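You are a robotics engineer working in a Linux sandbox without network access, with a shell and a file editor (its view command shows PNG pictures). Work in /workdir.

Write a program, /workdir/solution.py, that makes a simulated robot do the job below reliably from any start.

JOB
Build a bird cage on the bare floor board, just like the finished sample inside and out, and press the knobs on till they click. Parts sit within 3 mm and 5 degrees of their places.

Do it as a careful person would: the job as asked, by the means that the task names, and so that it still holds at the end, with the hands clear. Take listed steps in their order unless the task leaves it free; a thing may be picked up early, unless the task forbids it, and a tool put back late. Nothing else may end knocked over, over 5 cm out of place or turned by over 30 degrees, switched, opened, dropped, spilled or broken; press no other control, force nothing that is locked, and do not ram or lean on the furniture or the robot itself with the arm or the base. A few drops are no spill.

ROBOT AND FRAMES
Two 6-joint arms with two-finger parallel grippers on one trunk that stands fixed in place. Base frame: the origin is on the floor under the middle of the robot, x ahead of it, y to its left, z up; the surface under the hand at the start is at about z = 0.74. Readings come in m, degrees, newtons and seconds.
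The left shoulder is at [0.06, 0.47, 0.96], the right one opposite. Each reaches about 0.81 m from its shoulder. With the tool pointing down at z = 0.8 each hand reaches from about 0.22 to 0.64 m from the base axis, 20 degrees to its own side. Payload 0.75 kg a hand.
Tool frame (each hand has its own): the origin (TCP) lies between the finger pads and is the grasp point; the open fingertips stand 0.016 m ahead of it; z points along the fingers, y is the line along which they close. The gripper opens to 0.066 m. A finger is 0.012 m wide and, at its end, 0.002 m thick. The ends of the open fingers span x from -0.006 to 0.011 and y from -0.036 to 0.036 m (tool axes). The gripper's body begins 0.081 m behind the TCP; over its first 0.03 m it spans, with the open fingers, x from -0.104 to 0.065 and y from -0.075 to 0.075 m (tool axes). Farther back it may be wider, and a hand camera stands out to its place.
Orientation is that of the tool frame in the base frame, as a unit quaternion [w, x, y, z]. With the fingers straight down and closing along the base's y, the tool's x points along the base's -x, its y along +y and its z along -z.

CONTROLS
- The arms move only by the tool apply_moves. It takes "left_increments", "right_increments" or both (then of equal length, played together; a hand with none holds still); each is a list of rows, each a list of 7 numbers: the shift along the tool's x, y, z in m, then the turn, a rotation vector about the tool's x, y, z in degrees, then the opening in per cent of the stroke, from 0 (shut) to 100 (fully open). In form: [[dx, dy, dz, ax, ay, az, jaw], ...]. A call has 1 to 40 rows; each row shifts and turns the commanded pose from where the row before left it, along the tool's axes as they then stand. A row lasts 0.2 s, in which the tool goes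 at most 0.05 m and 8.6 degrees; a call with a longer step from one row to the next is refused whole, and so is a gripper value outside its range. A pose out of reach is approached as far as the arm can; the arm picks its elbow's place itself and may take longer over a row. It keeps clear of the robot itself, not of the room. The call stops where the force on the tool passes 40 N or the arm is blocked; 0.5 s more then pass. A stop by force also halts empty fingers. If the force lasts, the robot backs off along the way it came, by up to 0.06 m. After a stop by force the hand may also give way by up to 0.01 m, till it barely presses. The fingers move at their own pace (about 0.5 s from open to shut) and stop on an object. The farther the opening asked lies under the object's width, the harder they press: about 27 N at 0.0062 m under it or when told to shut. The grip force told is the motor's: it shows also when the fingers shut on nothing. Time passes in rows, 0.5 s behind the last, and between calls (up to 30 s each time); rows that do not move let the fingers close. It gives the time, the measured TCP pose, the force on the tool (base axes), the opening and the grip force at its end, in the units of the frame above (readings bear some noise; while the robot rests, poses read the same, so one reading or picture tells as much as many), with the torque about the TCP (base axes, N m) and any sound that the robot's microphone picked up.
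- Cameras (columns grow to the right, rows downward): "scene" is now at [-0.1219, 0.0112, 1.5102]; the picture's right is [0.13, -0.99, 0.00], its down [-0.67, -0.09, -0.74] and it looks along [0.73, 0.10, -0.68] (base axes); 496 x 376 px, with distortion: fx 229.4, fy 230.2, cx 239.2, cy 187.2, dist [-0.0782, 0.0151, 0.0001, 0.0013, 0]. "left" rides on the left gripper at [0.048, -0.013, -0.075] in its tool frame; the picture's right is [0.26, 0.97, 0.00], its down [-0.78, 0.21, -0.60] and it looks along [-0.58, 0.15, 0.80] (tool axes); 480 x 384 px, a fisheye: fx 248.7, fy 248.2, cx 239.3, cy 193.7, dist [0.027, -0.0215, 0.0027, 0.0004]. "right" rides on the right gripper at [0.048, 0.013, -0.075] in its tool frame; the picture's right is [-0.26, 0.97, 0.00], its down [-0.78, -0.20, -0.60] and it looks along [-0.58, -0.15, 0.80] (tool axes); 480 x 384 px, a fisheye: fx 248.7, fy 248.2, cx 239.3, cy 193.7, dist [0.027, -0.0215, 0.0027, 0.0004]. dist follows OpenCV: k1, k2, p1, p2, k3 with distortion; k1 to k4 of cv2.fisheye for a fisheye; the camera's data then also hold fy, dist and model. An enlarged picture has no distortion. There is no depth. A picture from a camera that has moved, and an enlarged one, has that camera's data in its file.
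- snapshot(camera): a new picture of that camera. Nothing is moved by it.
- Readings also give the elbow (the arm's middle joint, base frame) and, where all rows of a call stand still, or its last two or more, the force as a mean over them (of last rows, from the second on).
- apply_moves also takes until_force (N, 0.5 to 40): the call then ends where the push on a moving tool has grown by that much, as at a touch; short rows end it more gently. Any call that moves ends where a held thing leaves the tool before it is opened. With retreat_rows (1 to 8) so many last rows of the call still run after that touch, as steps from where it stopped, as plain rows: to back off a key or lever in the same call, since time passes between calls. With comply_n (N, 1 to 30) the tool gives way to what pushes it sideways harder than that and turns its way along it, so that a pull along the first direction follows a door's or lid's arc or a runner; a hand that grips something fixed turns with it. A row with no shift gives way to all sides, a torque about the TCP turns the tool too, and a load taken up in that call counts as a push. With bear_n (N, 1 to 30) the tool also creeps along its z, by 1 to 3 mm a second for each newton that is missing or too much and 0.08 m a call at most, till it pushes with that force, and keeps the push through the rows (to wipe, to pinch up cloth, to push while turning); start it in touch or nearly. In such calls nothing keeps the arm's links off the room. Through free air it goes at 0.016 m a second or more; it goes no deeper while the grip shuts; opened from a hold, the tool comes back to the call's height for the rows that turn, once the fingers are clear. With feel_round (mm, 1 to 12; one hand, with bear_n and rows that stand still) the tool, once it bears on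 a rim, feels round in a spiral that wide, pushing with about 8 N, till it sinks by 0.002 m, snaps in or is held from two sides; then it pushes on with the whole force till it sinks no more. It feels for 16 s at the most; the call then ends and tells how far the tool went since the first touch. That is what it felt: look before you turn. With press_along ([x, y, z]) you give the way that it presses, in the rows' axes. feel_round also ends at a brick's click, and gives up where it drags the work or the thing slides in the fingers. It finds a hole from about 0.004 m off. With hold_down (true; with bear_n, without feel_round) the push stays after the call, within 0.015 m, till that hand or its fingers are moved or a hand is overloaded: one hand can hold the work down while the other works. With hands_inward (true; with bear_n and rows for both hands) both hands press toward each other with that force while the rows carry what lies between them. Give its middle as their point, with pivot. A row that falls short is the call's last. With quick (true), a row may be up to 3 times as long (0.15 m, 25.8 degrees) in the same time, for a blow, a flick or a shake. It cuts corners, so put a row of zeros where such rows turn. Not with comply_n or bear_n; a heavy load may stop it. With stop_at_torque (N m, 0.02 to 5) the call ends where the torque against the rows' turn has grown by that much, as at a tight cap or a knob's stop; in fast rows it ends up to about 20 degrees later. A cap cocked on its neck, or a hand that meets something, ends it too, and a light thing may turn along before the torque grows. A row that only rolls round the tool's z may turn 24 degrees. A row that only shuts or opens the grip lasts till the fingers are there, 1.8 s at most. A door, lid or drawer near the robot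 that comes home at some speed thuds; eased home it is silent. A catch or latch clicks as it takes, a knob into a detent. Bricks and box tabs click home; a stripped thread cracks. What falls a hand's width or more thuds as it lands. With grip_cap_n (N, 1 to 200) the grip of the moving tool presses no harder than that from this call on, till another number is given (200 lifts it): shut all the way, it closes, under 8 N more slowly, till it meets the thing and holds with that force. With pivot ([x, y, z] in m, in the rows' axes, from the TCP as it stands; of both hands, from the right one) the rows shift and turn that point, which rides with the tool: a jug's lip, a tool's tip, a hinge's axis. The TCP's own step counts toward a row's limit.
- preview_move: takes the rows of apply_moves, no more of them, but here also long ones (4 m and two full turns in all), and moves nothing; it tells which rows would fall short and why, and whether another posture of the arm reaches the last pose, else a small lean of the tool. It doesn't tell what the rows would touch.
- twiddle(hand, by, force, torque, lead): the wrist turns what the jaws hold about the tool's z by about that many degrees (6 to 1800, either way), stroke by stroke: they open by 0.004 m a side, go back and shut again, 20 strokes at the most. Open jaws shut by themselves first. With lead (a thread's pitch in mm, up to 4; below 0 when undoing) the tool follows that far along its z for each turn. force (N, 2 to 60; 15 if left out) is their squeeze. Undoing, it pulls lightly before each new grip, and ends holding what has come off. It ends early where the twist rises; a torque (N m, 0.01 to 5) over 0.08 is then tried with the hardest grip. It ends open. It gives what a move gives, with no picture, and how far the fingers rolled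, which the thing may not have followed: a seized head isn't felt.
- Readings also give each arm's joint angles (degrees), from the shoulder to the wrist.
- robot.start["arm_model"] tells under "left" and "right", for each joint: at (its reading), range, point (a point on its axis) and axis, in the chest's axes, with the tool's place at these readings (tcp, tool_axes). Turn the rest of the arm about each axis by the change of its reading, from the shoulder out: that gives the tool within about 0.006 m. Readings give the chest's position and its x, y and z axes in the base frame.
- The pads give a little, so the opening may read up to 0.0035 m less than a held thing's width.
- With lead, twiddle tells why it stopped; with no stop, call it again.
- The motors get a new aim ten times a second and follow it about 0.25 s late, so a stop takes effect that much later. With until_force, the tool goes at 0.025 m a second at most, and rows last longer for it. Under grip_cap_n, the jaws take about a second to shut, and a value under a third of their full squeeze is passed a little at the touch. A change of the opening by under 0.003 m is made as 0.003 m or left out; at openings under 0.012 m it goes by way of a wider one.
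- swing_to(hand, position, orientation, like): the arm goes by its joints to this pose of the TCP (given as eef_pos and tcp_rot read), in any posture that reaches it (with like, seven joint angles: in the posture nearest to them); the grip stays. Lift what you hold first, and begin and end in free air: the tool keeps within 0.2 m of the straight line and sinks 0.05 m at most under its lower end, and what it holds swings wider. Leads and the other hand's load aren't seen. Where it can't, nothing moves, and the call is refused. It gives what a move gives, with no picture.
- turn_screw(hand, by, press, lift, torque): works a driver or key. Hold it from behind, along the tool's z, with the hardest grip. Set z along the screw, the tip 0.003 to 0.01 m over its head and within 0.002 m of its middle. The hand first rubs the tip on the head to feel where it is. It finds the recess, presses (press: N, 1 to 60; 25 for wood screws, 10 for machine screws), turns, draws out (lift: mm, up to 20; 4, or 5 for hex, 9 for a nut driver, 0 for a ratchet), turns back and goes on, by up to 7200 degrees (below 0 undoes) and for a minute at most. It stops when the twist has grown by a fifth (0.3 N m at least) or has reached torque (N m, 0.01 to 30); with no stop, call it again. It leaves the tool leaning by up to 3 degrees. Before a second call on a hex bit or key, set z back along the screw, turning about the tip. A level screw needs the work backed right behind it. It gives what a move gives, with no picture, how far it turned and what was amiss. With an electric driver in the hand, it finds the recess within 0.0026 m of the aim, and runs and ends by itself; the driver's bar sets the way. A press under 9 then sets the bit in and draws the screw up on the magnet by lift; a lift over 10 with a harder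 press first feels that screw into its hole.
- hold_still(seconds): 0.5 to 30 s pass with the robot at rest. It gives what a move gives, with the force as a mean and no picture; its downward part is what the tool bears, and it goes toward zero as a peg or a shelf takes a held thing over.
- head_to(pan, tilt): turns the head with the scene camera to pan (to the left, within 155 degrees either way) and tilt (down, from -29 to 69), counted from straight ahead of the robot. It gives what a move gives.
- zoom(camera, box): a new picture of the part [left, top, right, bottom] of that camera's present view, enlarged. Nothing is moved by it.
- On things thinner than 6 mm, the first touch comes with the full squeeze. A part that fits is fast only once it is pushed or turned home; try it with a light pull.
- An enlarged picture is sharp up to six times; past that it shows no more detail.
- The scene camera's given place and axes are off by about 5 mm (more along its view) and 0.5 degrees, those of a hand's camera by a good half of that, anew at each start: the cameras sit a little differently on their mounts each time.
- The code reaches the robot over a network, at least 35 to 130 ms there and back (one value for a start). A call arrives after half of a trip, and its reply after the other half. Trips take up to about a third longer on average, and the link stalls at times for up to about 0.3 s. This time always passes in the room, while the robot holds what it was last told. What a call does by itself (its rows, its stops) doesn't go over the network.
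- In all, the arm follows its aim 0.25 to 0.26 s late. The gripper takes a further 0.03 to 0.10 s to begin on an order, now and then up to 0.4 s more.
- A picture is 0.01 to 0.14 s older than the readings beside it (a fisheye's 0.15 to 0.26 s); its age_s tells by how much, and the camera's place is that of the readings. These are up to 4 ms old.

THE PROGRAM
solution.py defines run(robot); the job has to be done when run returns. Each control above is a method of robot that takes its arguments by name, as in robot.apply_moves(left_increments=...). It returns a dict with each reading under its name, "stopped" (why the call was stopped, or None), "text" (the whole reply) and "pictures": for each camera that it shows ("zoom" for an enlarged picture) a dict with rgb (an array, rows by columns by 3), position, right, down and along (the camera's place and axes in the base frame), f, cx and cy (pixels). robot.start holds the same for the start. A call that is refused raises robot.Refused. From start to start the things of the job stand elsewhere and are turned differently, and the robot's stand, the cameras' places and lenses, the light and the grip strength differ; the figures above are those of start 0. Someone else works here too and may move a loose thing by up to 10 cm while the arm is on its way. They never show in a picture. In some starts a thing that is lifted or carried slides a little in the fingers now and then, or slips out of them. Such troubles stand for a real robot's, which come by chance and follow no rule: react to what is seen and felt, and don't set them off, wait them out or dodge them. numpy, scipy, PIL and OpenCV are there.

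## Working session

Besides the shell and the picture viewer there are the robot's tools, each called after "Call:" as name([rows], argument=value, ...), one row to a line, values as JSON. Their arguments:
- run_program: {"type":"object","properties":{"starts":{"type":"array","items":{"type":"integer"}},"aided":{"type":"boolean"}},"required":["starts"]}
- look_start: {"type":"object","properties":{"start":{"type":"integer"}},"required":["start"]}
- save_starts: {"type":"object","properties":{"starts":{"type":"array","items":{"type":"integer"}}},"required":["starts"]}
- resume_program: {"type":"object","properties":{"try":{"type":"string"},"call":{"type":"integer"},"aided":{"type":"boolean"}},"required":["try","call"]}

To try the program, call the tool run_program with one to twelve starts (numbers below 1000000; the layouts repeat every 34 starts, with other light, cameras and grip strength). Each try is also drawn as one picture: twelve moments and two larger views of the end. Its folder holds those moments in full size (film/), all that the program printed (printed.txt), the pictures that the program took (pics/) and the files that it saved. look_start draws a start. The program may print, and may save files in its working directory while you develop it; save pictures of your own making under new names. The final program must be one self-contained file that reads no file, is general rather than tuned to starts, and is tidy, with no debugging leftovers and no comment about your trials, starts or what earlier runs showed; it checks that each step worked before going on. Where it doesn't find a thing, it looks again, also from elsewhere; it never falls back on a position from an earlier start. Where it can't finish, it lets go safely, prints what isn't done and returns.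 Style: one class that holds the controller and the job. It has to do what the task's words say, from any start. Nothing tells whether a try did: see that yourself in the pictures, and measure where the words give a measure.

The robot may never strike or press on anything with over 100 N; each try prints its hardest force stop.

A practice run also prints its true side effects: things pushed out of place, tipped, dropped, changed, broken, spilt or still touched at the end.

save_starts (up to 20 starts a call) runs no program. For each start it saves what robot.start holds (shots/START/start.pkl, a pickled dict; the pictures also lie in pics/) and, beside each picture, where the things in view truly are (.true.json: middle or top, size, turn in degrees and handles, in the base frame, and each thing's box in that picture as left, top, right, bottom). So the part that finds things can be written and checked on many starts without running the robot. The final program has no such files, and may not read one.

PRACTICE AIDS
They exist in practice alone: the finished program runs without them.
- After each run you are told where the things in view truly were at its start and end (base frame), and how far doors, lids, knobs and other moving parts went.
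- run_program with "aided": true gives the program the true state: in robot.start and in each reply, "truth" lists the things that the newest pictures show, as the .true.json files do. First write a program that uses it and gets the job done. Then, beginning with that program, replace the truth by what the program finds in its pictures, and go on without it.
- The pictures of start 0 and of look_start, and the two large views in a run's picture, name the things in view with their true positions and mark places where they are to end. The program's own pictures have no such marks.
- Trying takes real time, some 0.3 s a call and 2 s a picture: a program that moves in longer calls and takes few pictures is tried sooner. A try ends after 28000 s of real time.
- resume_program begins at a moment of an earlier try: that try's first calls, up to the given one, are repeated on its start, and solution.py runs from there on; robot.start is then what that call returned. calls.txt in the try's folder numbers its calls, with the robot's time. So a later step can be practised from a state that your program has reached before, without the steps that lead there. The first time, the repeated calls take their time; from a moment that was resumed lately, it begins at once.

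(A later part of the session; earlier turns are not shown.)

View /workdir/m.png

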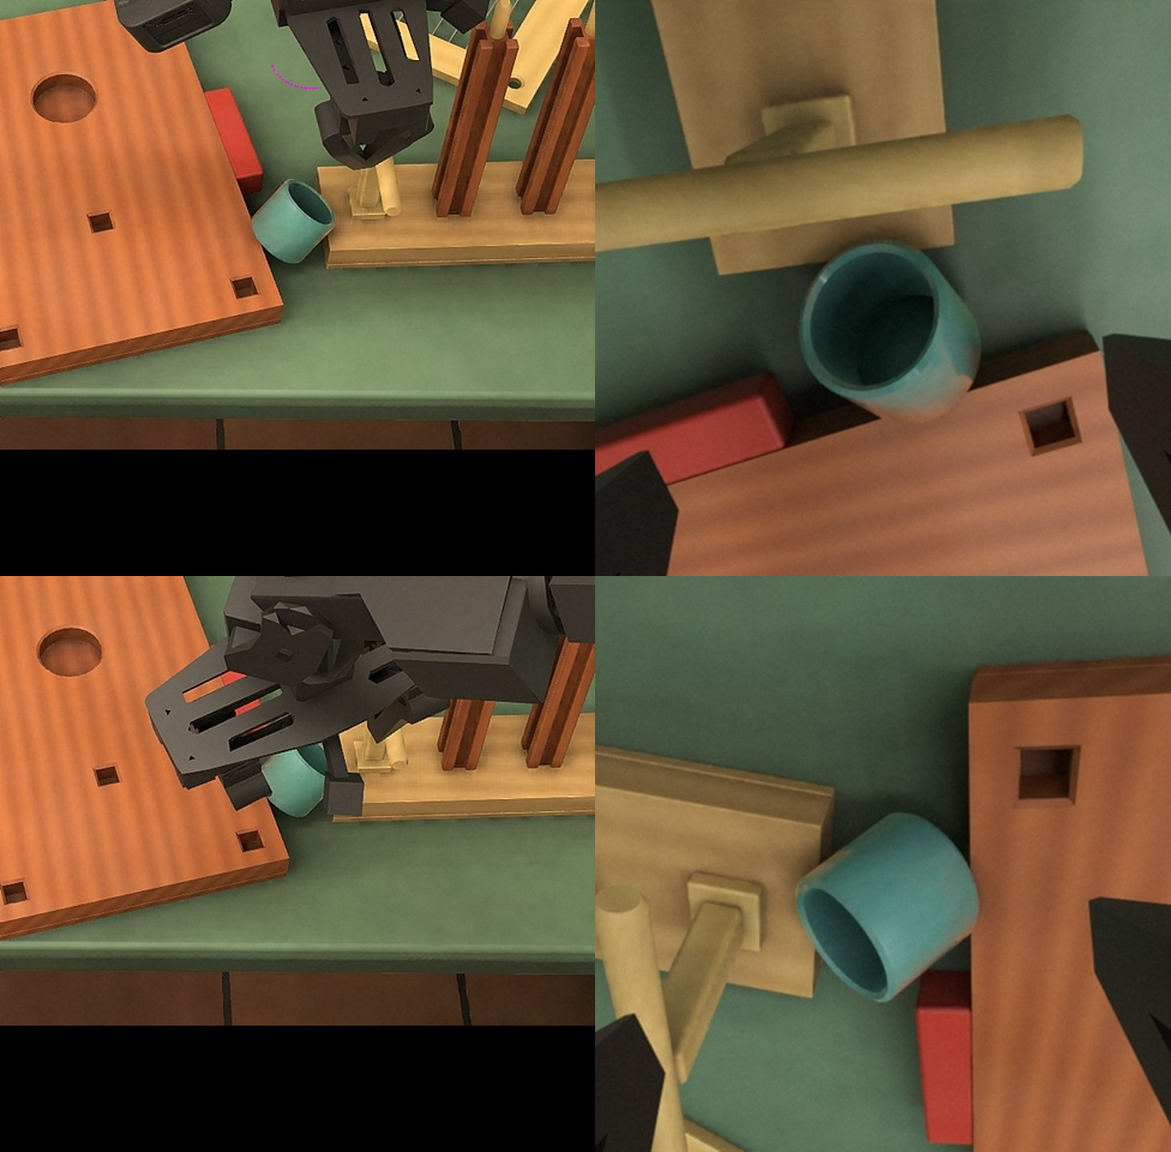

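```bash
cd /workdir; cat src/d_grips.py src/g_plan.py
```

```text
# ---------------------------------------------------------------- how each thing is held

PINCH = np.array([0.0028, 0, 0.0055])  # the middle of the pads in the tool's frame
FINGERTIP = np.array([(-0.0012, 0, 0.0161), (0.0076, 0, 0.0161)])  # the corners of a fingertip
BACK_OFF = 0.045
ALL_ROUND = range(0, 360, 15)


def handling(kind, width, spare, points, azimuths, tilts, cost, uprights=(np.eye(4),), shallow=0, by_tips=False,
             squeeze=200, lift=30, hover=26, depth=0, drop=0):
    """A thing's grips: at points, closing across each azimuth, leaning by each tilt, and either way round.

    The middle of the pads comes to the point, or with by_tips the lower corner of the fingertips. In mm: the thing's
    width there, how much wider the jaws open, how much nearer to the fingertips than usual it is held, how far it is
    lifted when taken, how high over its place it is first held, how deep it goes in, and how far it slides home by its
    own weight.
    """
    tools, costs = [], []
    for point, upright, azimuth, tilt, roll in itertools.product(points, uprights, azimuths, tilts, (0, 180)):
        turn = about(2, azimuth) @ about(1, 180 - tilt) @ about(2, roll)
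        middle = FINGERTIP[apply(turn, FINGERTIP)[:, 2].argmin()] if by_tips else PINCH + UP * shallow * MM
        tools.append(pose(np.multiply(point, MM)) @ upright @ turn @ pose(-middle))
        costs.append(cost(point, azimuth, tilt) if tilt > 0 or roll == 0 else np.inf)
    tools, costs = np.array(tools), np.array(costs)
    own = SHAPES[kind].middles, SHAPES[kind].halves
    free = least_gaps(tools[:, None] @ SHAPES["hand"].middles, SHAPES["hand"].halves, own, table=False) > 0.006
    free &= np.isfinite(costs)
    return SimpleNamespace(width=width * MM, opening=(width + spare) * MM, squeeze=squeeze, depth=depth * MM,
                           lift=lift * MM, hover=hover * MM, drop=drop * MM, by_tips=by_tips, tools=tools[free],
                           costs=costs[free])


def leaning(best, leeway):
    return lambda point, azimuth, tilt: ((tilt - best) / leeway) ** 2


def perch_cost(point, azimuth, tilt):
    """The fingers straddle the perch's bar, or else reach in under it from the side."""
    under = point[2] < 50
    return (tilt / 90) ** 2 + 0.7 * under if azimuth % 180 or (under and tilt >= 45) else np.inf


def wall_handlings(kind, half, offsets):
    """A wall is held by its top rail, and let go in its grooves before it is home: held lower down, its corners would
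    lever the posts over. Lying flat, it has to be taken by a stile, which is a weak grip."""
    return {kind: handling(kind, 6, 18, [(x, 0, 141) for x in offsets], (0, 180), range(0, 71, 10),
                           lambda point, azimuth, tilt: (point[0] / 55) ** 2 + (tilt / 70) ** 2,
                           lift=46, hover=12, depth=POST_HEIGHT, drop=55),
            "lying " + kind: handling(kind, 12, 6, [(x, 0, z) for x in (6 - half, half - 6) for z in (52, 97)], (90, 270),
                                      range(0, 46, 15), lambda point, azimuth, tilt: 8 + (tilt / 30) ** 2,
                                      [about(0, a) @ shift(z=-1.6 * MM) for a in (90, -90)], by_tips=True)}


def hand_boxes(tools, width):
    """The boxes of a hand with its fingers so wide apart, for each pose of the tool."""
    parts = [(SHAPES["hand"], 0), (SHAPES["finger 1"], width / 2), (SHAPES["finger -1"], -width / 2)]
    return (tools[:, None] @ np.concatenate([shift(y=y) @ part.middles for part, y in parts]),
            np.concatenate([part.halves for part, _ in parts]))


def hand_gaps(grip, how, others, other_how):
    """The least gap between a hand at a grip and one at each of the other grips, as they open and back off in turn."""
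    def states(tools, way):
        return [hand_boxes(tools @ shift(z=z), width) for z, width in
                ((0, way.width), (0, way.opening), (-BACK_OFF / 3, way.opening))]

    ours, theirs = [heaped(*boxes) for boxes in states(grip[None], how)], states(others, other_how)
    return np.min([least_gaps(*theirs[j], ours[i], False, 0.02) for i, j in ((0, 0), (0, 1), (0, 2), (1, 0), (2, 0))], 0)


def cheapest(plans):
    return min(plans, key=lambda plan: plan.cost, default=SimpleNamespace(cost=np.inf))


HANDLING = {
    "perch": handling("perch", 11, 22, [(0, 0, 56), (0, 0, 28)], range(0, 360, 90), range(0, 91, 15), perch_cost,
                      lift=40, depth=TENON),
    "cup": handling("cup", 38, 22, [(0, 0, 26)], ALL_ROUND, range(0, 61, 15), leaning(0, 60), squeeze=10, depth=RECESS_DEPTH,
                    drop=2),
    "post": handling("post", 20, 16, [(0, 0, z) for z in (132, 105, 70)], range(0, 360, 90), range(15, 91, 15),
                     lambda point, azimuth, tilt: ((tilt - 40) / 80) ** 2 + 0.5 * (point[2] < 100), lift=40,
                     depth=TENON),
    "roof": handling("roof", 23, 24, [(0, 0, 27)], ALL_ROUND, range(0, 61, 15), leaning(0, 60), depth=PEG_TOP - POST_HEIGHT),
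    "knob": handling("knob", 21, 20, [(0, 0, 13)], range(0, 360, 90), range(0, 121, 10), leaning(45, 80), shallow=5,
                     hover=16, depth=16),
    **wall_handlings("short wall", 62, range(-40, 41, 20)),
    **wall_handlings("long wall", 102, range(-75, 76, 25)),
    **wall_handlings("door wall", 102, range(-75, 76, 25)),
    # A part that is only to be laid down elsewhere, or handed to the other arm, may be taken in more ways.
    "lying knob": handling("knob", 24.5, 23.5, [(0, 0, 13)], ALL_ROUND, range(0, 71, 14), uprights=[about(1, -90)], shallow=5,
                           cost=lambda point, azimuth, tilt: (tilt / 80) ** 2 + abs(wrap(azimuth, 180)) / 60),
    "upturned knob": handling("knob", 21, 20, [(0, 0, 13)], range(0, 360, 45), range(120, 181, 15), leaning(150, 80), shallow=5),
    "lying cup": handling("cup", 38, 12, [(0, 0, 8)], ALL_ROUND, range(45, 181, 15), leaning(150, 90), shallow=4, squeeze=10),
    "lying post": handling("post", 20, 16, [(0, 0, z) for z in (25, 75, 125)], range(0, 360, 90), range(30, 151, 15),
                           leaning(90, 80), shallow=5),
    "lying perch": handling("perch", 11, 18, [(0, 0, 24)], (0, 180), range(45, 151, 15), leaning(90, 80), shallow=6),
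    "pressed knob": handling("knob", 6, 0, [(0, 0, KNOB_LENGTH - 0.5)], ALL_ROUND, range(8, 70, 10), leaning(15, 40),
                             by_tips=True, lift=5),
    # The board is dragged by the strip beside the cup's recess; fingers that spread in the recess can't turn it.
    "board": handling("board", 55, 10, [(97.5, 0, 0)], (90, 270), range(0, 51, 10), leaning(0, 40), shallow=2.5),
    "hooked board": handling("board", 30, -24, [(*RECESS, -3)], ALL_ROUND, range(0, 46, 15), leaning(0, 35), shallow=6),
    "wall rack": handling("wall rack", 16, 20, [(x, y, 16) for x in (-45, 45) for y in (-115, -70, -35, 0)], (90, 270),
                          range(0, 61, 15), leaning(15, 60))}
STAGES = (("cup",), ("post", "perch"), ("short wall", "door wall", "long wall"), ("roof",), ("knob",))


def handlings(kind):
    return [HANDLING[name] for name in (kind, "lying " + kind, "upturned " + kind) if name in HANDLING]


    # ------------------------------------------------------------ choosing grips and spots

    def stances(self, arm, places, grips, rise):
        """How awkward each grip is at each place, and the joints: backed off, at the place, half risen and risen."""
        tools = places[:, None] @ grips
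        joints = self.joints_for(arm, np.stack([tools @ shift(z=-BACK_OFF), tools, shift(z=rise / 2) @ tools,
                                                shift(z=rise) @ tools], 2))
        cost = awkwardness(joints).max(-2)
        cost[np.abs(np.diff(joints, axis=-3)).max((-3, -1)) > 50] = np.inf
        return cost.min(-1), np.take_along_axis(joints, cost.argmin(-1)[..., None, None, None], -2)[..., 0, :]

    def tightness(self, arm, joints, width, opening, obstacles):
        """A cost for each stance that grows as the arm comes near to things."""
        if not len(joints):
            return np.zeros(0)
        way = np.concatenate([joints, (joints[:, :2] + joints[:, 1:3]) / 2], 1)
        widths = np.tile([opening, opening, width, width, opening, width], len(way))
        gaps = self.gaps(arm, way.reshape(-1, 6), obstacles, widths, 0.018).reshape(len(way), -1)
        gaps = np.minimum(gaps.min(1), gaps[:, 0] / 2)
        return np.where(gaps > 0.0012, (np.maximum(0.009 - gaps, 0) / 0.005) ** 2, np.inf)

    def way_out(self, part):
        """How far a part has to rise to come clear of what it sticks in."""
        rises = np.arange(0, 0.2, 0.01)
        others = boxes_of([thing for thing in self.things if not rides_on(thing, part)])
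        clear = self.room(part, np.array([shift(z=z) for z in rises]) @ world(part), others) > 0.001
        return 0 if clear[0] else rises[clear.argmax()] + 0.01

    def takes(self, arm, part, how, but=()):
        """The cost of taking a part where it is by each grip, and the stances."""
        rise = max(how.lift, self.way_out(part) if "wall" in part.kind and part.parent is None else 0)
        (cost,), (joints,) = self.stances(arm, world(part)[None], how.tools, rise)
        able, obstacles = np.isfinite(cost), self.obstacles(arm, [part, *but], other_arm=False)
        cost[able] += how.costs[able] + self.tightness(arm, joints[able], how.width, how.opening, obstacles)
        return cost + self.chance.uniform(0, min(self.setbacks, 3), len(cost)), joints  # after failures, try other grips

    def offers(self, part, how):
        """For each arm that can take a part, or already holds it, the grips with their costs and stances."""
        for arm in self.arms:
            if arm.held is part:
                return [(arm, inv(part.local)[None], np.zeros(1), arm.joints[None])]
        found = [(arm, *self.takes(arm, part, how)) for arm in self.arms if not arm.held]
        return [(arm, how.tools[np.isfinite(cost)], cost[np.isfinite(cost)], joints[np.isfinite(cost), 0])
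                for arm, cost, joints in found if np.isfinite(cost).any()]

    def plan(self, part, how, offers, goals, rise, extra=0.0, but=None, besides=()):
        """The best of the offered grips to take a part to one of the goals, each of which may cost extra."""
        best = SimpleNamespace(cost=np.inf, part=part)
        for arm, grips, taking, take in offers if len(goals) else ():
            obstacles = boxes_of([thing for thing in [*self.things, *besides] if thing not in (part, but)])
            putting, put_down = self.stances(arm, shift(z=how.drop) @ goals, grips, rise - how.drop)
            total = putting + taking + np.reshape(extra, (-1, 1))
            order = np.argsort(total, axis=None)[:min(np.isfinite(total).sum(), 1500)]
            for first in range(0, len(order), 20):
                goal, grip = np.unravel_index(order[first:first + 20], total.shape)
                if total[goal[0], grip[0]] > best.cost:
                    break
                cost = total[goal, grip] + self.tightness(arm, put_down[goal, grip], how.width, how.width + 0.01, obstacles)
                k = cost.argmin()
                if cost[k] < best.cost:
                    best = SimpleNamespace(cost=cost[k], arm=arm, part=part, how=how, grip=grips[grip[k]],
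                                           goal=goals[goal[k]], start=world(part).copy(), place=None,
                                           take=take[grip[k]], hover=put_down[goal[k], grip[k], 3])
        return best

    @staticmethod
    def goals(place, board):
        """The poses that look the same as a part in its place, on a board with the given pose."""
        return board @ place.local @ about(2, np.arange(0, 360, place.symmetry))

    def plans_for(self, part, places):
        """A plan to take the part to each of the places."""
        how, plans = HANDLING[part.kind], []
        offers = self.offers(part, how)
        for place in places:
            goals = self.goals(place, world(self.board))[:None if place.kind == part.kind else 0]
            plans.append(self.plan(part, how, offers, goals, how.depth + how.hover, but=place.part))
            plans[-1].place = place
        return plans

    def share_out(self, parts, places):
        """The plans that bring the parts to the places at the least cost, and that cost."""
        plans = [self.plans_for(part, places) for part in parts]
        cost = np.reshape([min(plan.cost, 20) + 99 * (plan.part.kind != plan.place.kind) for row in plans for plan in row],
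                          (len(parts), len(places)))
        pairs = linear_sum_assignment(cost)
        return [plans[i][j] for i, j in zip(*pairs)], cost[pairs].sum()

    @staticmethod
    @contextmanager
    def supposing(moves):
        """Suppose for a while that parts have gone to other poses."""
        before = [(part, part.local) for part, _ in moves]
        for part, T in moves:
            put(part, T)
        yield
        for part, local in before:
            part.local = local

    def first_of(self, parts, places):
        """The plan to go on with: the one after which the rest is easiest."""
        def outlook(plan):
            with self.supposing([(plan.part, plan.goal)]):
                return 1.2 * plan.cost + self.share_out([part for part in parts if part is not plan.part],
                                                        [place for place in places if place is not plan.place])[1]

        plans = self.share_out(parts, places)[0]
        return min([plan for plan in plans if np.isfinite(plan.cost)], key=outlook, default=plans[0])

    def placing(self, arm, place, boards):
        """How awkward each grip is at a place, for each pose of the board."""
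        how = HANDLING[place.kind]
        goals = [shift(z=how.drop) @ self.goals(place, board)[::max(1, 45 // place.symmetry)] for board in boards]
        return np.array([self.stances(arm, poses, how.tools, how.depth + how.hover - how.drop)[0].min(0) for poses in goals])

    def puts(self, arm, part, places):
        """The cost of putting a part in the easiest of the places by each grip."""
        how = HANDLING[part.kind]
        goals = np.concatenate([self.goals(place, world(self.board))[::max(1, 45 // place.symmetry)] for place in places])
        cost, joints = self.stances(arm, shift(z=how.drop) @ goals, how.tools, how.depth + how.hover - how.drop)
        able, obstacles = np.isfinite(cost), self.obstacles(arm, [part], other_arm=False)
        cost[able] += self.tightness(arm, joints[able], how.width, how.width + 0.01, obstacles)
        return cost.min(0) + how.costs

    def plan_handover(self, part, places):
        """A plan for one hand to hold a part out to the other, which takes it to a place or else hands it back."""
        usual, best = HANDLING[part.kind], SimpleNamespace(cost=np.inf)
        middle = middle_of(part)
        poses = np.array([pose(self.chance.uniform((0.3, -0.15, 0.88), (0.5, 0.15, 1.15)), turn) @ pose(-middle)
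                          for turn in Rotation.from_quat(self.chance.standard_normal((700, 4))).as_matrix()])
        obstacles = boxes_of([thing for thing in self.things if thing is not part])
        poses = poses[self.room(part, poses, obstacles) > 0.05]
        puts = {arm.name: self.puts(arm, part, places) for arm in self.arms}
        for how in handlings(part.kind):
            for giver, grips, taking, take in self.offers(part, how):
                taker, first = self.other(giver), np.argsort(taking)[:16]
                gaps = np.array([hand_gaps(grip, how, usual.tools, usual) for grip in grips[first]])
                pairs = (taking[first, None] + np.minimum(puts[taker.name], puts[giver.name].min() + usual.costs + 5)
                         + np.where(gaps > 0.001, ((0.02 - gaps) / 0.012) ** 2, np.inf))
                for i, j in zip(*np.unravel_index(np.argsort(pairs, axis=None)[:40], pairs.shape)):
                    if pairs[i, j] >= best.cost:
                        break
                    both = (grips[first[i]], usual.tools[j])
                    (giving, give), (getting, get) = [self.stances(arm, poses, grip[None], 0)
                                                      for arm, grip in zip((giver, taker), both)]
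                    levers = sum(length(poses[:, :2, :3] @ (grip[:3, 3] - middle)) for grip in both)
                    total = (pairs[i, j] + giving[:, 0] + getting[:, 0] + 6 * levers
                             + 0.4 * length(np.nan_to_num(give[:, 0, 1] - take[first[i]]) * JOINT_SWEEP))
                    for k in np.argsort(total)[:6]:
                        if total[k] < best.cost and self.may_meet(giver, give[k, 0], get[k, 0], usual.opening, obstacles):
                            onward = SimpleNamespace(cost=0, arm=taker, part=part, how=usual, grip=both[1], start=poses[k],
                                                     take=get[k, 0, 0])
                            best = SimpleNamespace(cost=total[k], arm=giver, part=part, how=how, grip=both[0], onward=onward,
                                                   start=world(part).copy(), take=take[first[i]], hover=give[k, 0, 1])
        return best

    def may_meet(self, giver, give, get, opening, obstacles):
        """Whether two arms in these stances are clear of the things and, but for their fingers, of each other."""
        (ours, halves), (theirs, _) = [self.arm_boxes(arm, joints[:2], opening)
                                       for arm, joints in ((giver, give), (self.other(giver), get))]
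        fingers = sum(len(finger.shape.halves) for finger in giver.fingers)
        return all(least_gaps(one, halves, obstacles).min() > 0.03
                   and least_gaps(one[:, :-fingers], halves[:-fingers], heaped(two, halves)).min() > 0.02
                   for one, two in ((ours, theirs), (theirs, ours)))

    def onward(self, part, spots, handover=np.inf):
        """How awkward it is to take a part from each of the spots to a place; the bare board counts as at its site."""
        how, cost = HANDLING[part.kind], np.full(len(spots), 12.0)
        places = [place for place in self.places if place.kind == part.kind and not place.part]
        for arm in self.arms if len(spots) else ():
            placing = (self.puts(arm, part, places) if self.begun()
                       else np.min([self.placing(arm, place, [self.site])[0] for place in places], 0) + how.costs)
            cost = np.minimum(cost, (self.stances(arm, spots, how.tools, how.lift)[0] + np.minimum(placing, handover)).min(1))
        return cost

    @staticmethod
    def room(thing, poses, obstacles):
        """The gap between a thing in each pose and some boxes."""
        return least_gaps(poses[:, None] @ thing.shape.middles, thing.shape.halves, obstacles, False, 0.12)

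    def on_table(self, poses, points):
        """How far inside the table's front edge the points lie, at the least, for each pose."""
        spots = poses @ np.c_[points, np.ones(len(points))].T
        return (spots[:, 0] - self.edge(spots[:, 1])).min(1)

    def plan_aside(self, part, way=(), anyhow=False):
        """A plan to lay a part on a free spot, out of the way of the cage, from where it can go to its place."""
        spots = np.array([flat(*spot, 0, yaw) for *spot, yaw in
                          self.chance.uniform((0.27, -0.52, 0), (0.68, 0.55, 360), (2500, 3))])
        spots = spots @ (fallen_poses(part, len(spots), self.chance) if anyhow else RESTS[part.kind])
        spots[:, 2, 3] += anyhow * self.chance.choice((0, 0.008, 0.016), len(spots))  # the fingers may reach beyond it
        spots[:100, :2, 3] = world(part)[:2, 3]
        room = self.room(part, spots, boxes_of([thing for thing in self.things + self.missing() if thing is not part]))
        room = np.minimum(room, self.room(part, spots, swept(self.board, [self.site])) - 0.04)
        room = np.minimum(room, self.room(part, spots, way)) if len(way) else room
        inside = self.on_table(spots, corners([frame("", kind=part.kind)]))
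        good = np.flatnonzero((room > 0.018) & (inside > 0.02))[:300]
        extra = (self.onward(part, spots[good]) + (np.maximum(0.08 - room[good], 0) / 0.04) ** 2
                 + np.maximum(0.05 - inside[good], 0) / 0.03 + 2 * length(spots[good, :2, 3] - world(part)[:2, 3]))
        if anyhow:
            extra = 100 * (spots[good, 2, :3] @ middle_of(part) + spots[good, 2, 3])
        if part.kind == "knob" and not lies(part):
            spots = spots @ about(2, self.chance.choice(range(0, 360, 45), len(spots)))  # any side may come to lie on top
        cage = [frame("cage", self.site, kind="cage")] * (part.kind == "knob" and not anyhow)  # it stands by then
        return cheapest(self.plan(part, how, self.offers(part, how), spots[good], how.lift, extra, besides=cage)
                        for how in handlings(part.kind))

    def hardship(self, knob, moves):
        """How hard a knob is to take after parts have gone to other poses."""
        with self.supposing(moves):
            return min(self.takes(arm, knob, how)[0].min() for arm in self.arms for how in handlings("knob"))

    def plan_clearing(self):
        """A plan to lay aside a knob that the cage would hem in; None if there is nothing to gain."""
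        parts, places = [sorted((thing for thing in group if thing.kind != "knob"), key=lambda thing: thing.kind)
                         for group in (self.parts, self.places)]
        built = [(part, world(place)) for part, place in zip(parts, places)]
        for knob in self.loose_and_small():
            later = self.hardship(knob, built) if knob.kind == "knob" else 0
            if later > 2 and later > self.hardship(knob, []) + 0.3:
                plan = self.plan_aside(knob)
                if np.isfinite(plan.cost) and self.hardship(knob, built + [(knob, plan.goal)]) + 0.7 < later:
                    return plan
        return None

    def loose_and_small(self):
        return [part for part in self.parts if part in self.things and part.parent is None and part.kind in ("knob", "cup")]

    def sweep(self, thing, goal, how=None):
        """Poses along which a thing can be dragged to a goal, the small things in that way, and a cost."""
        small, start = self.loose_and_small(), world(thing)
        large = boxes_of([other for other in self.things if other not in small and not rides_on(other, thing)])
        twist, count = difference(goal, start), 60
        vias = twist * self.chance.uniform(0, 1, (count, 2))[:, [0, 0, 0, 1, 1, 1]]
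        vias[:, :2] += self.chance.normal(0, 0.045, (count, 2))
        vias[0] = twist / 2
        paths = np.array([[nudged(start, t) for t in np.vstack([np.linspace(0, via, 9), np.linspace(via, twist, 9)[1:]])]
                          for via in vias])
        poses = paths.reshape(-1, 4, 4)
        room = self.room(thing, poses, large).reshape(count, -1)
        hits = np.array([self.room(thing, poses, boxes_of([other])).reshape(count, -1)[:, 1:].min(1) < 0.01 for other in small])
        cost = (np.maximum(np.minimum(room[:, 0] - 0.002, 0.012) - room.min(1), 0) / 0.003 + np.sum(hits, 0)
                + 3 * (length(vias[:, :2]) + length(vias[:, :2] - twist[:2])))
        cost += 100 * np.maximum(0.06 - self.on_table(poses, np.zeros((1, 3))).reshape(count, -1).min(1), 0)
        if how:
            awkward = np.min([(self.stances(arm, poses, how.tools, how.lift)[0] + how.costs).min(1) for arm in self.arms], 0)
            cost += 0.5 * np.minimum(awkward, 8).reshape(count, -1).max(1)
        k = cost.argmin()
        return SimpleNamespace(path=paths[k], cost=cost[k], in_way=[other for other, hit in zip(small, hits) if hit[k]])

    def best_site(self, thing, poses, cost):
        """Of the poses with their costs, the best one to drag a thing to."""
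        cost = cost + 0.6 * sum(self.room(thing, poses, boxes_of([other])) < 0.01 for other in self.loose_and_small())
        return poses[min(np.argsort(cost)[:8], key=lambda k: cost[k] + 0.5 * self.sweep(thing, poses[k]).cost)]

    def free_sites(self, thing, poses, feet):
        """Those of the poses in which a thing is clear of the other large things, with its feet on the table."""
        small = self.loose_and_small()
        large = boxes_of([other for other in self.things if other not in small and not rides_on(other, thing)])
        poses = poses[(self.room(thing, poses, large) > 0.02) & (self.on_table(poses, feet) > 0.006)]
        if not len(poses):
            raise RuntimeError(f"there is no room for the {thing.name} within reach")
        return poses

    def building_site(self):
        """A pose of the board in which the arms reach all its places."""
        boards = np.array([flat(x, y, 0, yaw) @ RESTS["board"] for x in np.arange(0.36, 0.5, 0.02)
                           for y in np.arange(-0.1, 0.19, 0.025) for yaw in range(0, 360, 15)])
        boards = self.free_sites(self.board, boards, FEET)
        boards = boards[np.argsort(boards[:, 0, 3] + 0.3 * np.abs(boards[:, 1, 3] - 0.04))[:260]]
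        cost = (0.8 + self.pulls ** 2 / 6) * length(rotvec(boards @ inv(world(self.board))))
        for kind in sorted({place.kind for place in self.places}):
            how, parts = HANDLING[kind], [part for part in self.parts if part.kind == kind and part in self.things]
            # Taking a part is counted no dearer than laying it aside first.
            taking = [np.min([how.costs + 4] + [self.takes(arm, part, how, self.parts)[0] for part in parts], 0)
                      for arm in self.arms]
            for place in self.places:
                if place.kind == kind and kind != "cup":
                    cost += np.minimum(15, np.min([(self.placing(arm, place, boards) + grips).min(1)
                                                   for arm, grips in zip(self.arms, taking)], 0))
        return self.best_site(self.board, boards, cost)

    def rack_site(self, part):
        """A pose of its rack from which a part can go to its place more easily; None if there is none."""
        rack, spread = part.parent, np.array([0.04, 0.04, 0, 0, 0, 15 * DEG])
        racks = np.array([nudged(world(rack), twist) for twist in self.chance.standard_normal((400, 6)) * spread])
        racks = self.free_sites(rack, racks, corners([frame("", kind=rack.kind)]) * 0.7)
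        away = np.array([self.displacement(T, rack.home) for T in racks])
        now, *cost = self.onward(part, np.array([world(part), *racks @ part.local]), 4)
        return self.best_site(rack, racks, cost + away + (away > 1)) if min(cost + away) + 1.5 < now else None

    def pinch_site(self):
        """A pose to which the board can be hooked, without turning, to be pinched more easily; None if there is none."""
        how, steps = HANDLING["board"], np.arange(-0.2, 0.21, 0.02)
        boards = self.free_sites(self.board, np.array([shift(x, y) for x in steps for y in steps]) @ world(self.board), FEET)
        away, cost = length(boards[:, :2, 3] - self.site[:2, 3]), []
        for T in [world(self.board), *boards[np.argsort(away)[:80]]]:
            with self.supposing([(self.board, T)]):
                cost.append(min(self.takes(arm, self.board, how, self.loose_and_small())[0].min() for arm in self.arms))
        if min(cost) + 2 < cost[0]:
            return self.best_site(self.board, boards[np.argsort(away)[:80]], cost[1:] + 10 * np.sort(away)[:80])
        return None

    @staticmethod
    def displacement(T, home):
        """How far a rack stands from its own pose; up to 1, it may be left so."""
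        off = difference(T, home)
        return max(length(off[:3]) / 0.03, length(off[3:]) / (15 * DEG))

    def plan_pull(self, thing, how, path):
        """The arm and grip that drag a thing best, and farthest, along a path."""
        best = SimpleNamespace(cost=np.inf)
        for arm in self.arms:
            awkward, joints = self.stances(arm, path, how.tools, how.lift)
            awkward[1:][np.abs(np.diff(joints[:, :, 1], axis=0)).max(-1) > 30] = np.inf
            cost = np.maximum.accumulate(awkward) + how.costs + np.linspace(10, 0, len(path))[:, None]
            cost[:2] = np.inf
            obstacles = self.obstacles(arm, self.group_of(thing), other_arm=False)
            taking = self.takes(arm, thing, how)[0]
            for grip in np.argsort(cost.min(0) + taking)[:25]:
                able = np.isfinite(np.maximum.accumulate(awkward[:, grip]))
                tight = np.full(len(path), np.inf)
                tight[able] = self.tightness(arm, joints[able, grip], how.width, how.width, obstacles)
                total = cost[:, grip] + np.maximum.accumulate(tight) + taking[grip]
                if total.min() < best.cost:
                    best = SimpleNamespace(cost=total.min(), arm=arm, part=thing, how=how, grip=how.tools[grip],
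                                           start=path[0], take=joints[0, grip, 0], path=path[1:total.argmin() + 1])
        return best
```

```bash
cd /workdir; grep -n "DROP roof" runs/043_start78/printed.txt; awk '/DROP roof/{f=1} f' runs/043_start78/printed.txt | grep -v "^  \[g@" | cut -c1-200 | sed -n '1,12p;50,135p'
```

```text
444:== DROP roof at [ 474.89   34.48 1012.51]
== DROP roof at [ 474.89   34.48 1012.51]
dropped for practice
   audit board 0.75 3225
   audit post rack 0.92 401
   audit wall rack 0.87 453
  [295@646] best_of left+scene roof n=8 worth 0.00 at [ 473.93   35.46 1010.49] -106 0.7s
  [296@649] best_of left+scene roof n=8 worth 0.00 at [ 473.93   35.46 1010.49] -106 0.9s
  [297@652] best_of left+scene roof n=8 worth 0.00 at [ 473.93   35.46 1010.49] -106 0.9s
== @652 [297] fallen roof not found
  [298@652] best_of scene roof n=10 worth 0.00 at [ 473.93   35.46 1010.49] -106 0.5s
  [299@652] best_of scene roof n=10 worth 7.99 at [657.44 -43.49 760.5 ] -10 0.4s
  [300@653] match scene BAD roof:0.19/336 all 0.19 strain 1.7 moved [0. 0. 0.] [0. 0. 0.] 0.1s
  [329@720] best_of left+scene roof n=8 worth 0.00 at [661.92 114.18 760.5 ] -2 0.9s
== @720 [329] fallen roof not found
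  [330@720] best_of right roof n=2 worth 0.00 at [661.92 114.18 760.5 ] -2 0.0s
  [331@725] best_of left+scene roof n=8 worth 0.00 at [661.92 114.18 760.5 ] -2 0.9s
  [332@728] best_of left+scene roof n=8 worth 0.00 at [661.92 114.18 760.5 ] -2 0.9s
== @728 [332] fallen roof not found
  [333@728] best_of left roof n=10 worth 0.00 at [661.92 114.18 760.5 ] -2 0.6s
  [334@733] best_of left+scene roof n=8 worth 0.00 at [661.92 114.18 760.5 ] -2 0.9s
  [335@736] best_of left+scene roof n=8 worth 0.00 at [661.92 114.18 760.5 ] -2 0.6s
  [336@739] best_of left+scene roof n=6 worth 0.00 at [661.92 114.18 760.5 ] -2 0.5s
== @739 [336] fallen roof not found
  [337@739] best_of left roof n=10 worth 0.00 at [661.92 114.18 760.5 ] -2 0.5s
no roof was at hand
   audit board 0.7 3195
   audit post rack 0.83 401
   audit wall rack 0.85 453
  [338@745] match scene ok board:0.77/227 perch 1/postR:0.86/112 post 2/postR:0.73/137 all 0.62 strain 0.7 moved [-0.26 -0.03  0.  ] [-0.    0.   -0.01] 0.3s
  [339@746] best_of scene post 3/postR n=1 worth 0.00 at [482.12  -5.69 841.14] 91 0.0s
  [340@746] best_of scene post 3/postR n=67 worth 0.00 at [482.12  -5.69 841.14] 91 3.3s
  [341@749] match scene+right ok board:0.44/213 perch 1/postR:0.76/165 post 2/postR:0.09/55 all 0.43 strain 2.8 moved [-0.11 -0.02  0.  ] [ 0.   -0.    0.02] 0.3s
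  [342@749] best_of scene+right post 3/postR n=1 worth 0.00 at [482.05  -5.69 841.14] 91 0.1s
  [343@749] best_of scene+right post 3/postR n=67 worth 0.00 at [482.05  -5.69 841.14] 91 7.0s
the post 3 of the post rack isn't seen in its place
   audit board 0.74 3085
   audit post rack 0.83 401
   audit wall rack 0.86 453
  [344@757] best_of right+scene post 3/postR n=17 worth 0.00 at [482.05  -5.69 841.14] 91 2.0s
  [345@760] best_of right+scene post 3/postR n=17 worth 0.00 at [482.05  -5.69 841.14] 91 1.7s
  [346@763] best_of right+scene post 3/postR n=17 worth 0.00 at [482.05  -5.69 841.14] 91 1.7s
== @763 [346] fallen post 3/postR not found
  [347@766] best_of right+scene roof n=8 worth 0.00 at [661.92 114.18 760.5 ] -2 1.0s
  [348@770] best_of right+left+scene roof n=12 worth 0.00 at [661.92 114.18 760.5 ] -2 1.7s
  [349@773] best_of right+scene roof n=8 worth 40.66 at [562.79  33.31 822.58] -4 0.9s
== @773 [349] fallen roof [562.79  33.31 822.58] up [-0.7   0.03 -0.72]
   audit board 0.4 3080
   audit post rack 0.9 401
   audit wall rack 0.86 456
   audit roof 0.71 265
  [350@779] best_of scene board n=10 worth 41.45 at [409.04 104.26 750.  ] -90 1.4s
  [351@780] match scene BAD board:0.71/230 perch 1/postR:0.49/113 post 2/postR:0.45/103 all 0.37 strain 0.7 moved [0. 0. 0.] [0. 0. 0.] 0.3s
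  [352@780] best_of scene board n=10 worth 0.00 at [409.04 104.26 750.  ] -90 2.6s
  [353@780] best_of scene board n=10 worth 0.00 at [409.04 104.26 750.  ] -90 2.0s
  [354@780] best_of scene board n=10 worth 0.00 at [409.04 104.26 750.  ] -90 2.0s
  [355@782] best_of left board n=6 worth 30.34 at [406.52 101.59 750.  ] -90 0.8s
  [356@783] match left ok board:0.88/65 perch 1/postR:0.00/0 post 2/postR:0.73/12 all 0.82 strain 0.4 moved [-0.8   1.18  0.  ] [ 0.  -0.   0.1] 0.1s
  [357@786] best_of right+scene post 3/postR n=17 worth 0.00 at [482.05  -5.69 841.14] 91 1.6s
  [358@789] best_of left+scene post 3/postR n=17 worth 0.00 at [482.05  -5.69 841.14] 91 0.6s
  [359@792] best_of left+scene post 3/postR n=17 worth 0.00 at [482.05  -5.69 841.14] 91 0.3s
== @792 [359] fallen post 3/postR not found
  [360@797] best_of right+scene post 3/postR n=17 worth 0.00 at [482.05  -5.69 841.14] 91 1.5s
  [361@800] best_of left+scene post 3/postR n=17 worth 0.00 at [482.05  -5.69 841.14] 91 0.5s
== @800 [361] fallen post 3/postR not found
no post was at hand
   audit board 0.4 3084
   audit post rack 0.9 401
   audit wall rack 0.85 455
   audit roof 0.7 266
   audit board 0.4 3083
   audit post rack 0.9 401
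   audit wall rack 0.86 453
   audit roof 0.7 265
  [362@809] best_of scene board n=10 worth 48.15 at [409.55 104.04 750.  ] -90 1.1s
  [363@810] match scene BAD board:0.72/231 perch 1/postR:0.45/109 post 2/postR:0.46/103 all 0.37 strain 0.8 moved [0. 0. 0.] [0. 0. 0.] 0.3s
  [364@810] best_of scene board n=10 worth 0.00 at [409.55 104.04 750.  ] -90 2.2s
  [365@810] best_of scene board n=10 worth 0.00 at [409.55 104.04 750.  ] -90 1.7s
  [366@810] best_of scene board n=10 worth 0.00 at [409.55 104.04 750.  ] -90 1.9s
the board isn't found
   audit post rack 0.9 401
   audit wall rack 0.86 455
   audit roof 0.67 269
the board isn't found
   audit post rack 0.9 401
   audit wall rack 0.86 454
   audit roof 0.66 270
the board isn't found
   audit post rack 0.9 401
   audit wall rack 0.86 453
   audit roof 0.66 271
the board isn't found
   audit post rack 0.89 401
   audit wall rack 0.86 455
   audit roof 0.67 270
the board isn't found
   audit post rack 0.9 401
   audit wall rack 0.87 455
   audit roof 0.69 271
```

View /workdir/runs/043_start78/film.png

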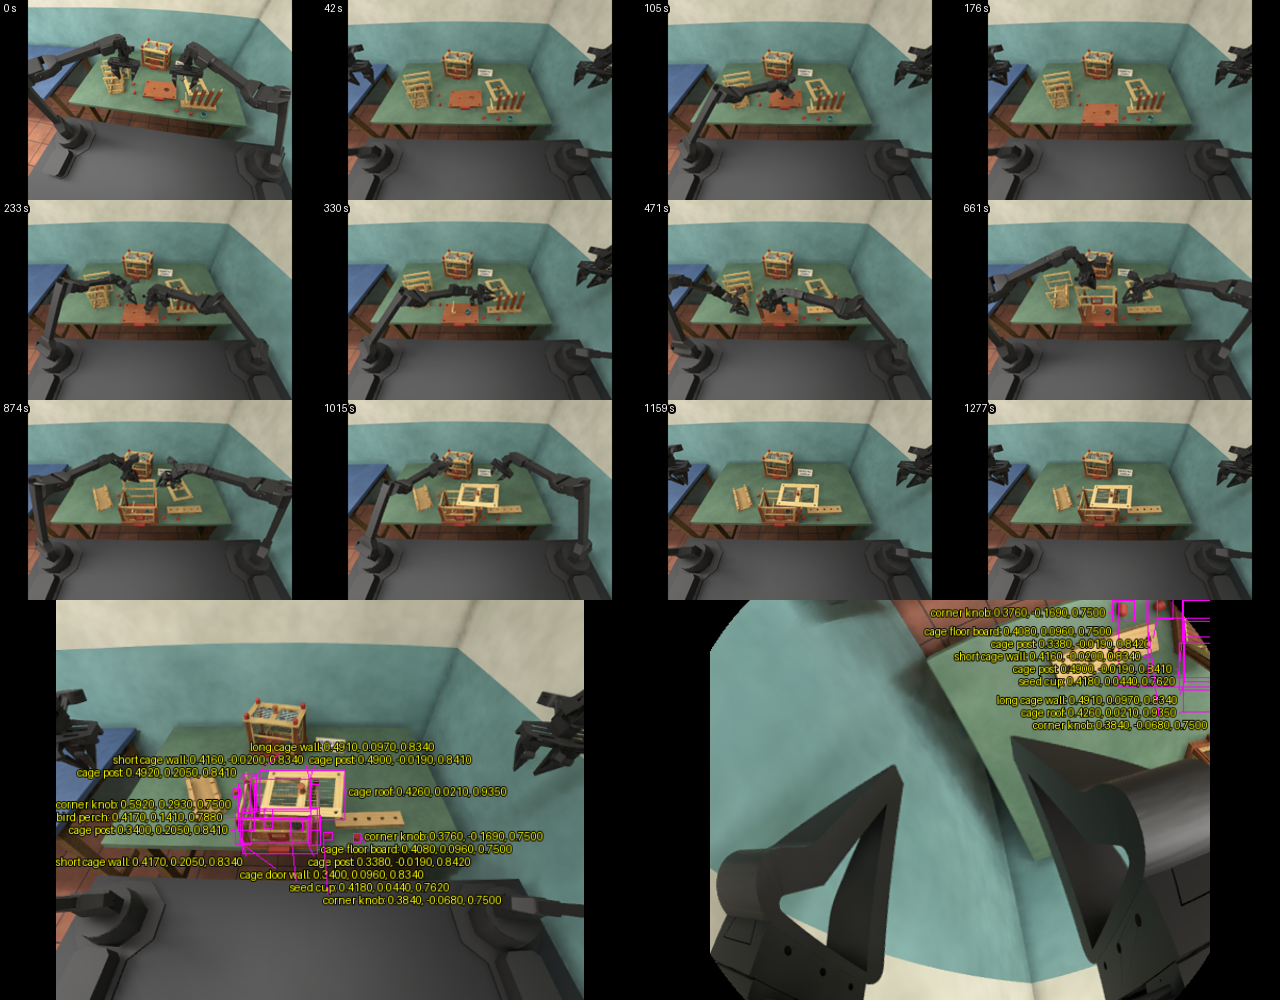

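```bash
cd /workdir; grep "^==\|^the\|^no \|^there\|^END\|^DROPS\|STOP\|TEXT" runs/043_start76/printed.txt | cut -c1-150 | head -52; grep -n "POST_HEIGHT\b.*=\|ROOF_TOP.*=\|PEG_TOP.*=" src/b_shapes.py; grep -n -A14 "^def fallen_poses" src/b_shapes.py
```

```text
DROPS ['wall', 'post^']
== @43 t=72 aside knob 3 left cost 2.1 tilt 0 to [352.89 470.12 750.5 ]
the knob 3 has moved
== @51 t=111 aside knob 1 left cost 2.5 tilt 0 to [358.88 485.09 750.5 ]
== @67 t=139 pull board right cost 1.7 tilt 20 width 55 to [360.  -0.] 0
== @83 t=171 fit cup right cost 2.1 tilt 15 to [408.31   2.28 746.  ]
== @115 t=210 fit post 2/postR right cost 0.4 tilt 45 to [464.06  71.12 760.  ]
== DROP post 2 of the post rack at [ 328.58 -352.07  880.5 ]
== @135 [52] fallen post 2/postR [ 329.08 -352.26  840.5 ] up [-0.  0.  1.]
== @135 t=247 fit post 2/postR right cost 0.6 tilt 45 to [464.08  71.09 760.  ]
== @172 t=303 fit post 4/postR right cost 0.2 tilt 15 to [249.47 -66.99 760.  ]
== @204 t=352 fit perch 1/postR right cost 0.0 tilt 0 to [311.38   1.49 760.  ]
== @232 t=384 fit post 3/postR right cost 0.1 tilt 15 to [247.99  68.74 760.  ]
== @262 t=419 fit post 5/postR right cost 0.1 tilt 15 to [465.08 -65.3  760.  ]
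== @299 t=461 fit short wall 2/wallR left cost 0.1 tilt 10 to [248.51   0.65 760.  ]
== DROP short wall 2 of the wall rack at [ 386.56  236.03 1040.64]
  TEXT 308 heard: thud
== @325 [158] fallen short wall 2/wallR not found
== @331 t=509 fit long wall 4/wallR left cost 0.3 tilt 10 to [355.8   69.69 760.  ]
== @396 t=577 fit short wall 1/wallR left cost 0.1 tilt 10 to [248.6    0.64 760.  ]
the short wall 1 of the wall rack isn't where it was
== @411 [191] fallen short wall 1/wallR [327.6  265.71 822.5 ] up [0. 0. 1.]
== @420 [194] fallen short wall 2/wallR not found
== @426 t=628 fit short wall 1/wallR left cost 0.3 tilt 10 to [248.57   0.63 760.  ]
the fingers missed the short wall 1 of the wall rack
== @444 t=654 fit door wall 3/wallR left cost 2.1 tilt 60 to [357.23 -66.3  760.  ]
== @504 t=762 fit short wall 1/wallR left cost 0.1 tilt 10 to [248.61   0.64 760.  ]
the fingers missed the short wall 1 of the wall rack
== @523 t=792 fit short wall 1/wallR left cost 0.3 tilt 10 to [248.61   0.66 760.  ]
the fingers missed the short wall 1 of the wall rack
== @543 t=820 fit short wall 1/wallR left cost 0.4 tilt 3 to [248.62   0.67 760.  ]
the fingers missed the short wall 1 of the wall rack
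== @561 t=848 fit short wall 1/wallR left cost 0.5 tilt 10 to [248.61   0.67 760.  ]
the short wall 1 of the wall rack doesn't go into its grooves
the post 5 of the post rack isn't seen in its place
== @650 [372] fallen post 5/postR [466.67 -83.69 842.16] up [0.01 0.2  0.98]
== @657 [375] fallen short wall 2/wallR not found
== @657 t=1034 fit post 5/postR right cost 1.1 tilt 42 to [465.17 -65.19 760.  ]
the post 5 of the post rack isn't seen in the fingers
== @672 t=1075 fit post 5/postR right cost 0.5 tilt 30 to [465.17 -65.18 760.  ]
== @702 straighten post 4/postR right 0.1
== @721 t=1166 fit short wall 1/wallR left cost 0.9 tilt 9 to [248.53   0.55 760.  ]
the short wall 1 of the wall rack doesn't go into its grooves
  STOP 784 apply_moves stopped in row 8 (left hand): the force on the tool passed its limit at 41 N (the readings are from after the stop); the comman
== @796 [489] fallen short wall 1/wallR [569.13 514.44 741.91] up [ 0.   -1.   -0.01]
== @799 [490] fallen short wall 2/wallR [405.83 528.3  754.47] up [-0.1  -0.99  0.08]
== @809 straighten post 4/postR right 0.3
the short wall 1 of the wall rack can't be brought to its place
== @834 [511] fallen short wall 1/wallR [568.75 513.9  742.38] up [ 0.    1.   -0.01]
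the short wall 1 of the wall rack can't be brought to its place
== @847 [519] fallen short wall 1/wallR [568.88 514.22 742.21] up [ 0.   -1.    0.01]
the short wall 1 of the wall rack can't be brought to its place
7:TENON, POST_HEIGHT, PEG_TOP, WALL_HEIGHT, ROOF_THICKNESS = 13, 150, 174, 149, 8
75:    post = [block(5.6, 5.6, (-TENON, POST_HEIGHT), BROWN, tone=0.7),
111:ROOF_TOP = POST_HEIGHT + ROOF_THICKNESS
244:def fallen_poses(part, count, chance):
245-    """Ways in which a part may lie on the table over the origin: most of them flat, some propped up."""
246-    points, turns = samples(part, np.eye(4)), Rotation.create_group("O").as_matrix()
247-    flatness = np.ptp(points @ turns[:, 2].T, axis=0) ** -1.5
248-    tilts = Rotation.from_rotvec(chance.standard_normal((count, 3)) * chance.choice((0, 0.1, 0.5), (count, 1)))
249-    poses = np.tile(np.eye(4), (count, 1, 1))
250-    poses[:, :3, :3] = tilts.as_matrix() @ turns[chance.choice(len(turns), count, p=flatness / flatness.sum())]
251-    poses = poses @ pose(-middle_of(part))
252-    poses[:, 2, 3] = TABLE_Z - (poses[:, 2, :3] @ points.T).min(1)
253-    return about(2, chance.uniform(0, 360, count)) @ poses
254-
255-
256-def remember(belief):
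257-    return [(thing, thing.local.copy()) for thing in belief.frames], belief.cov.copy()
258-
```

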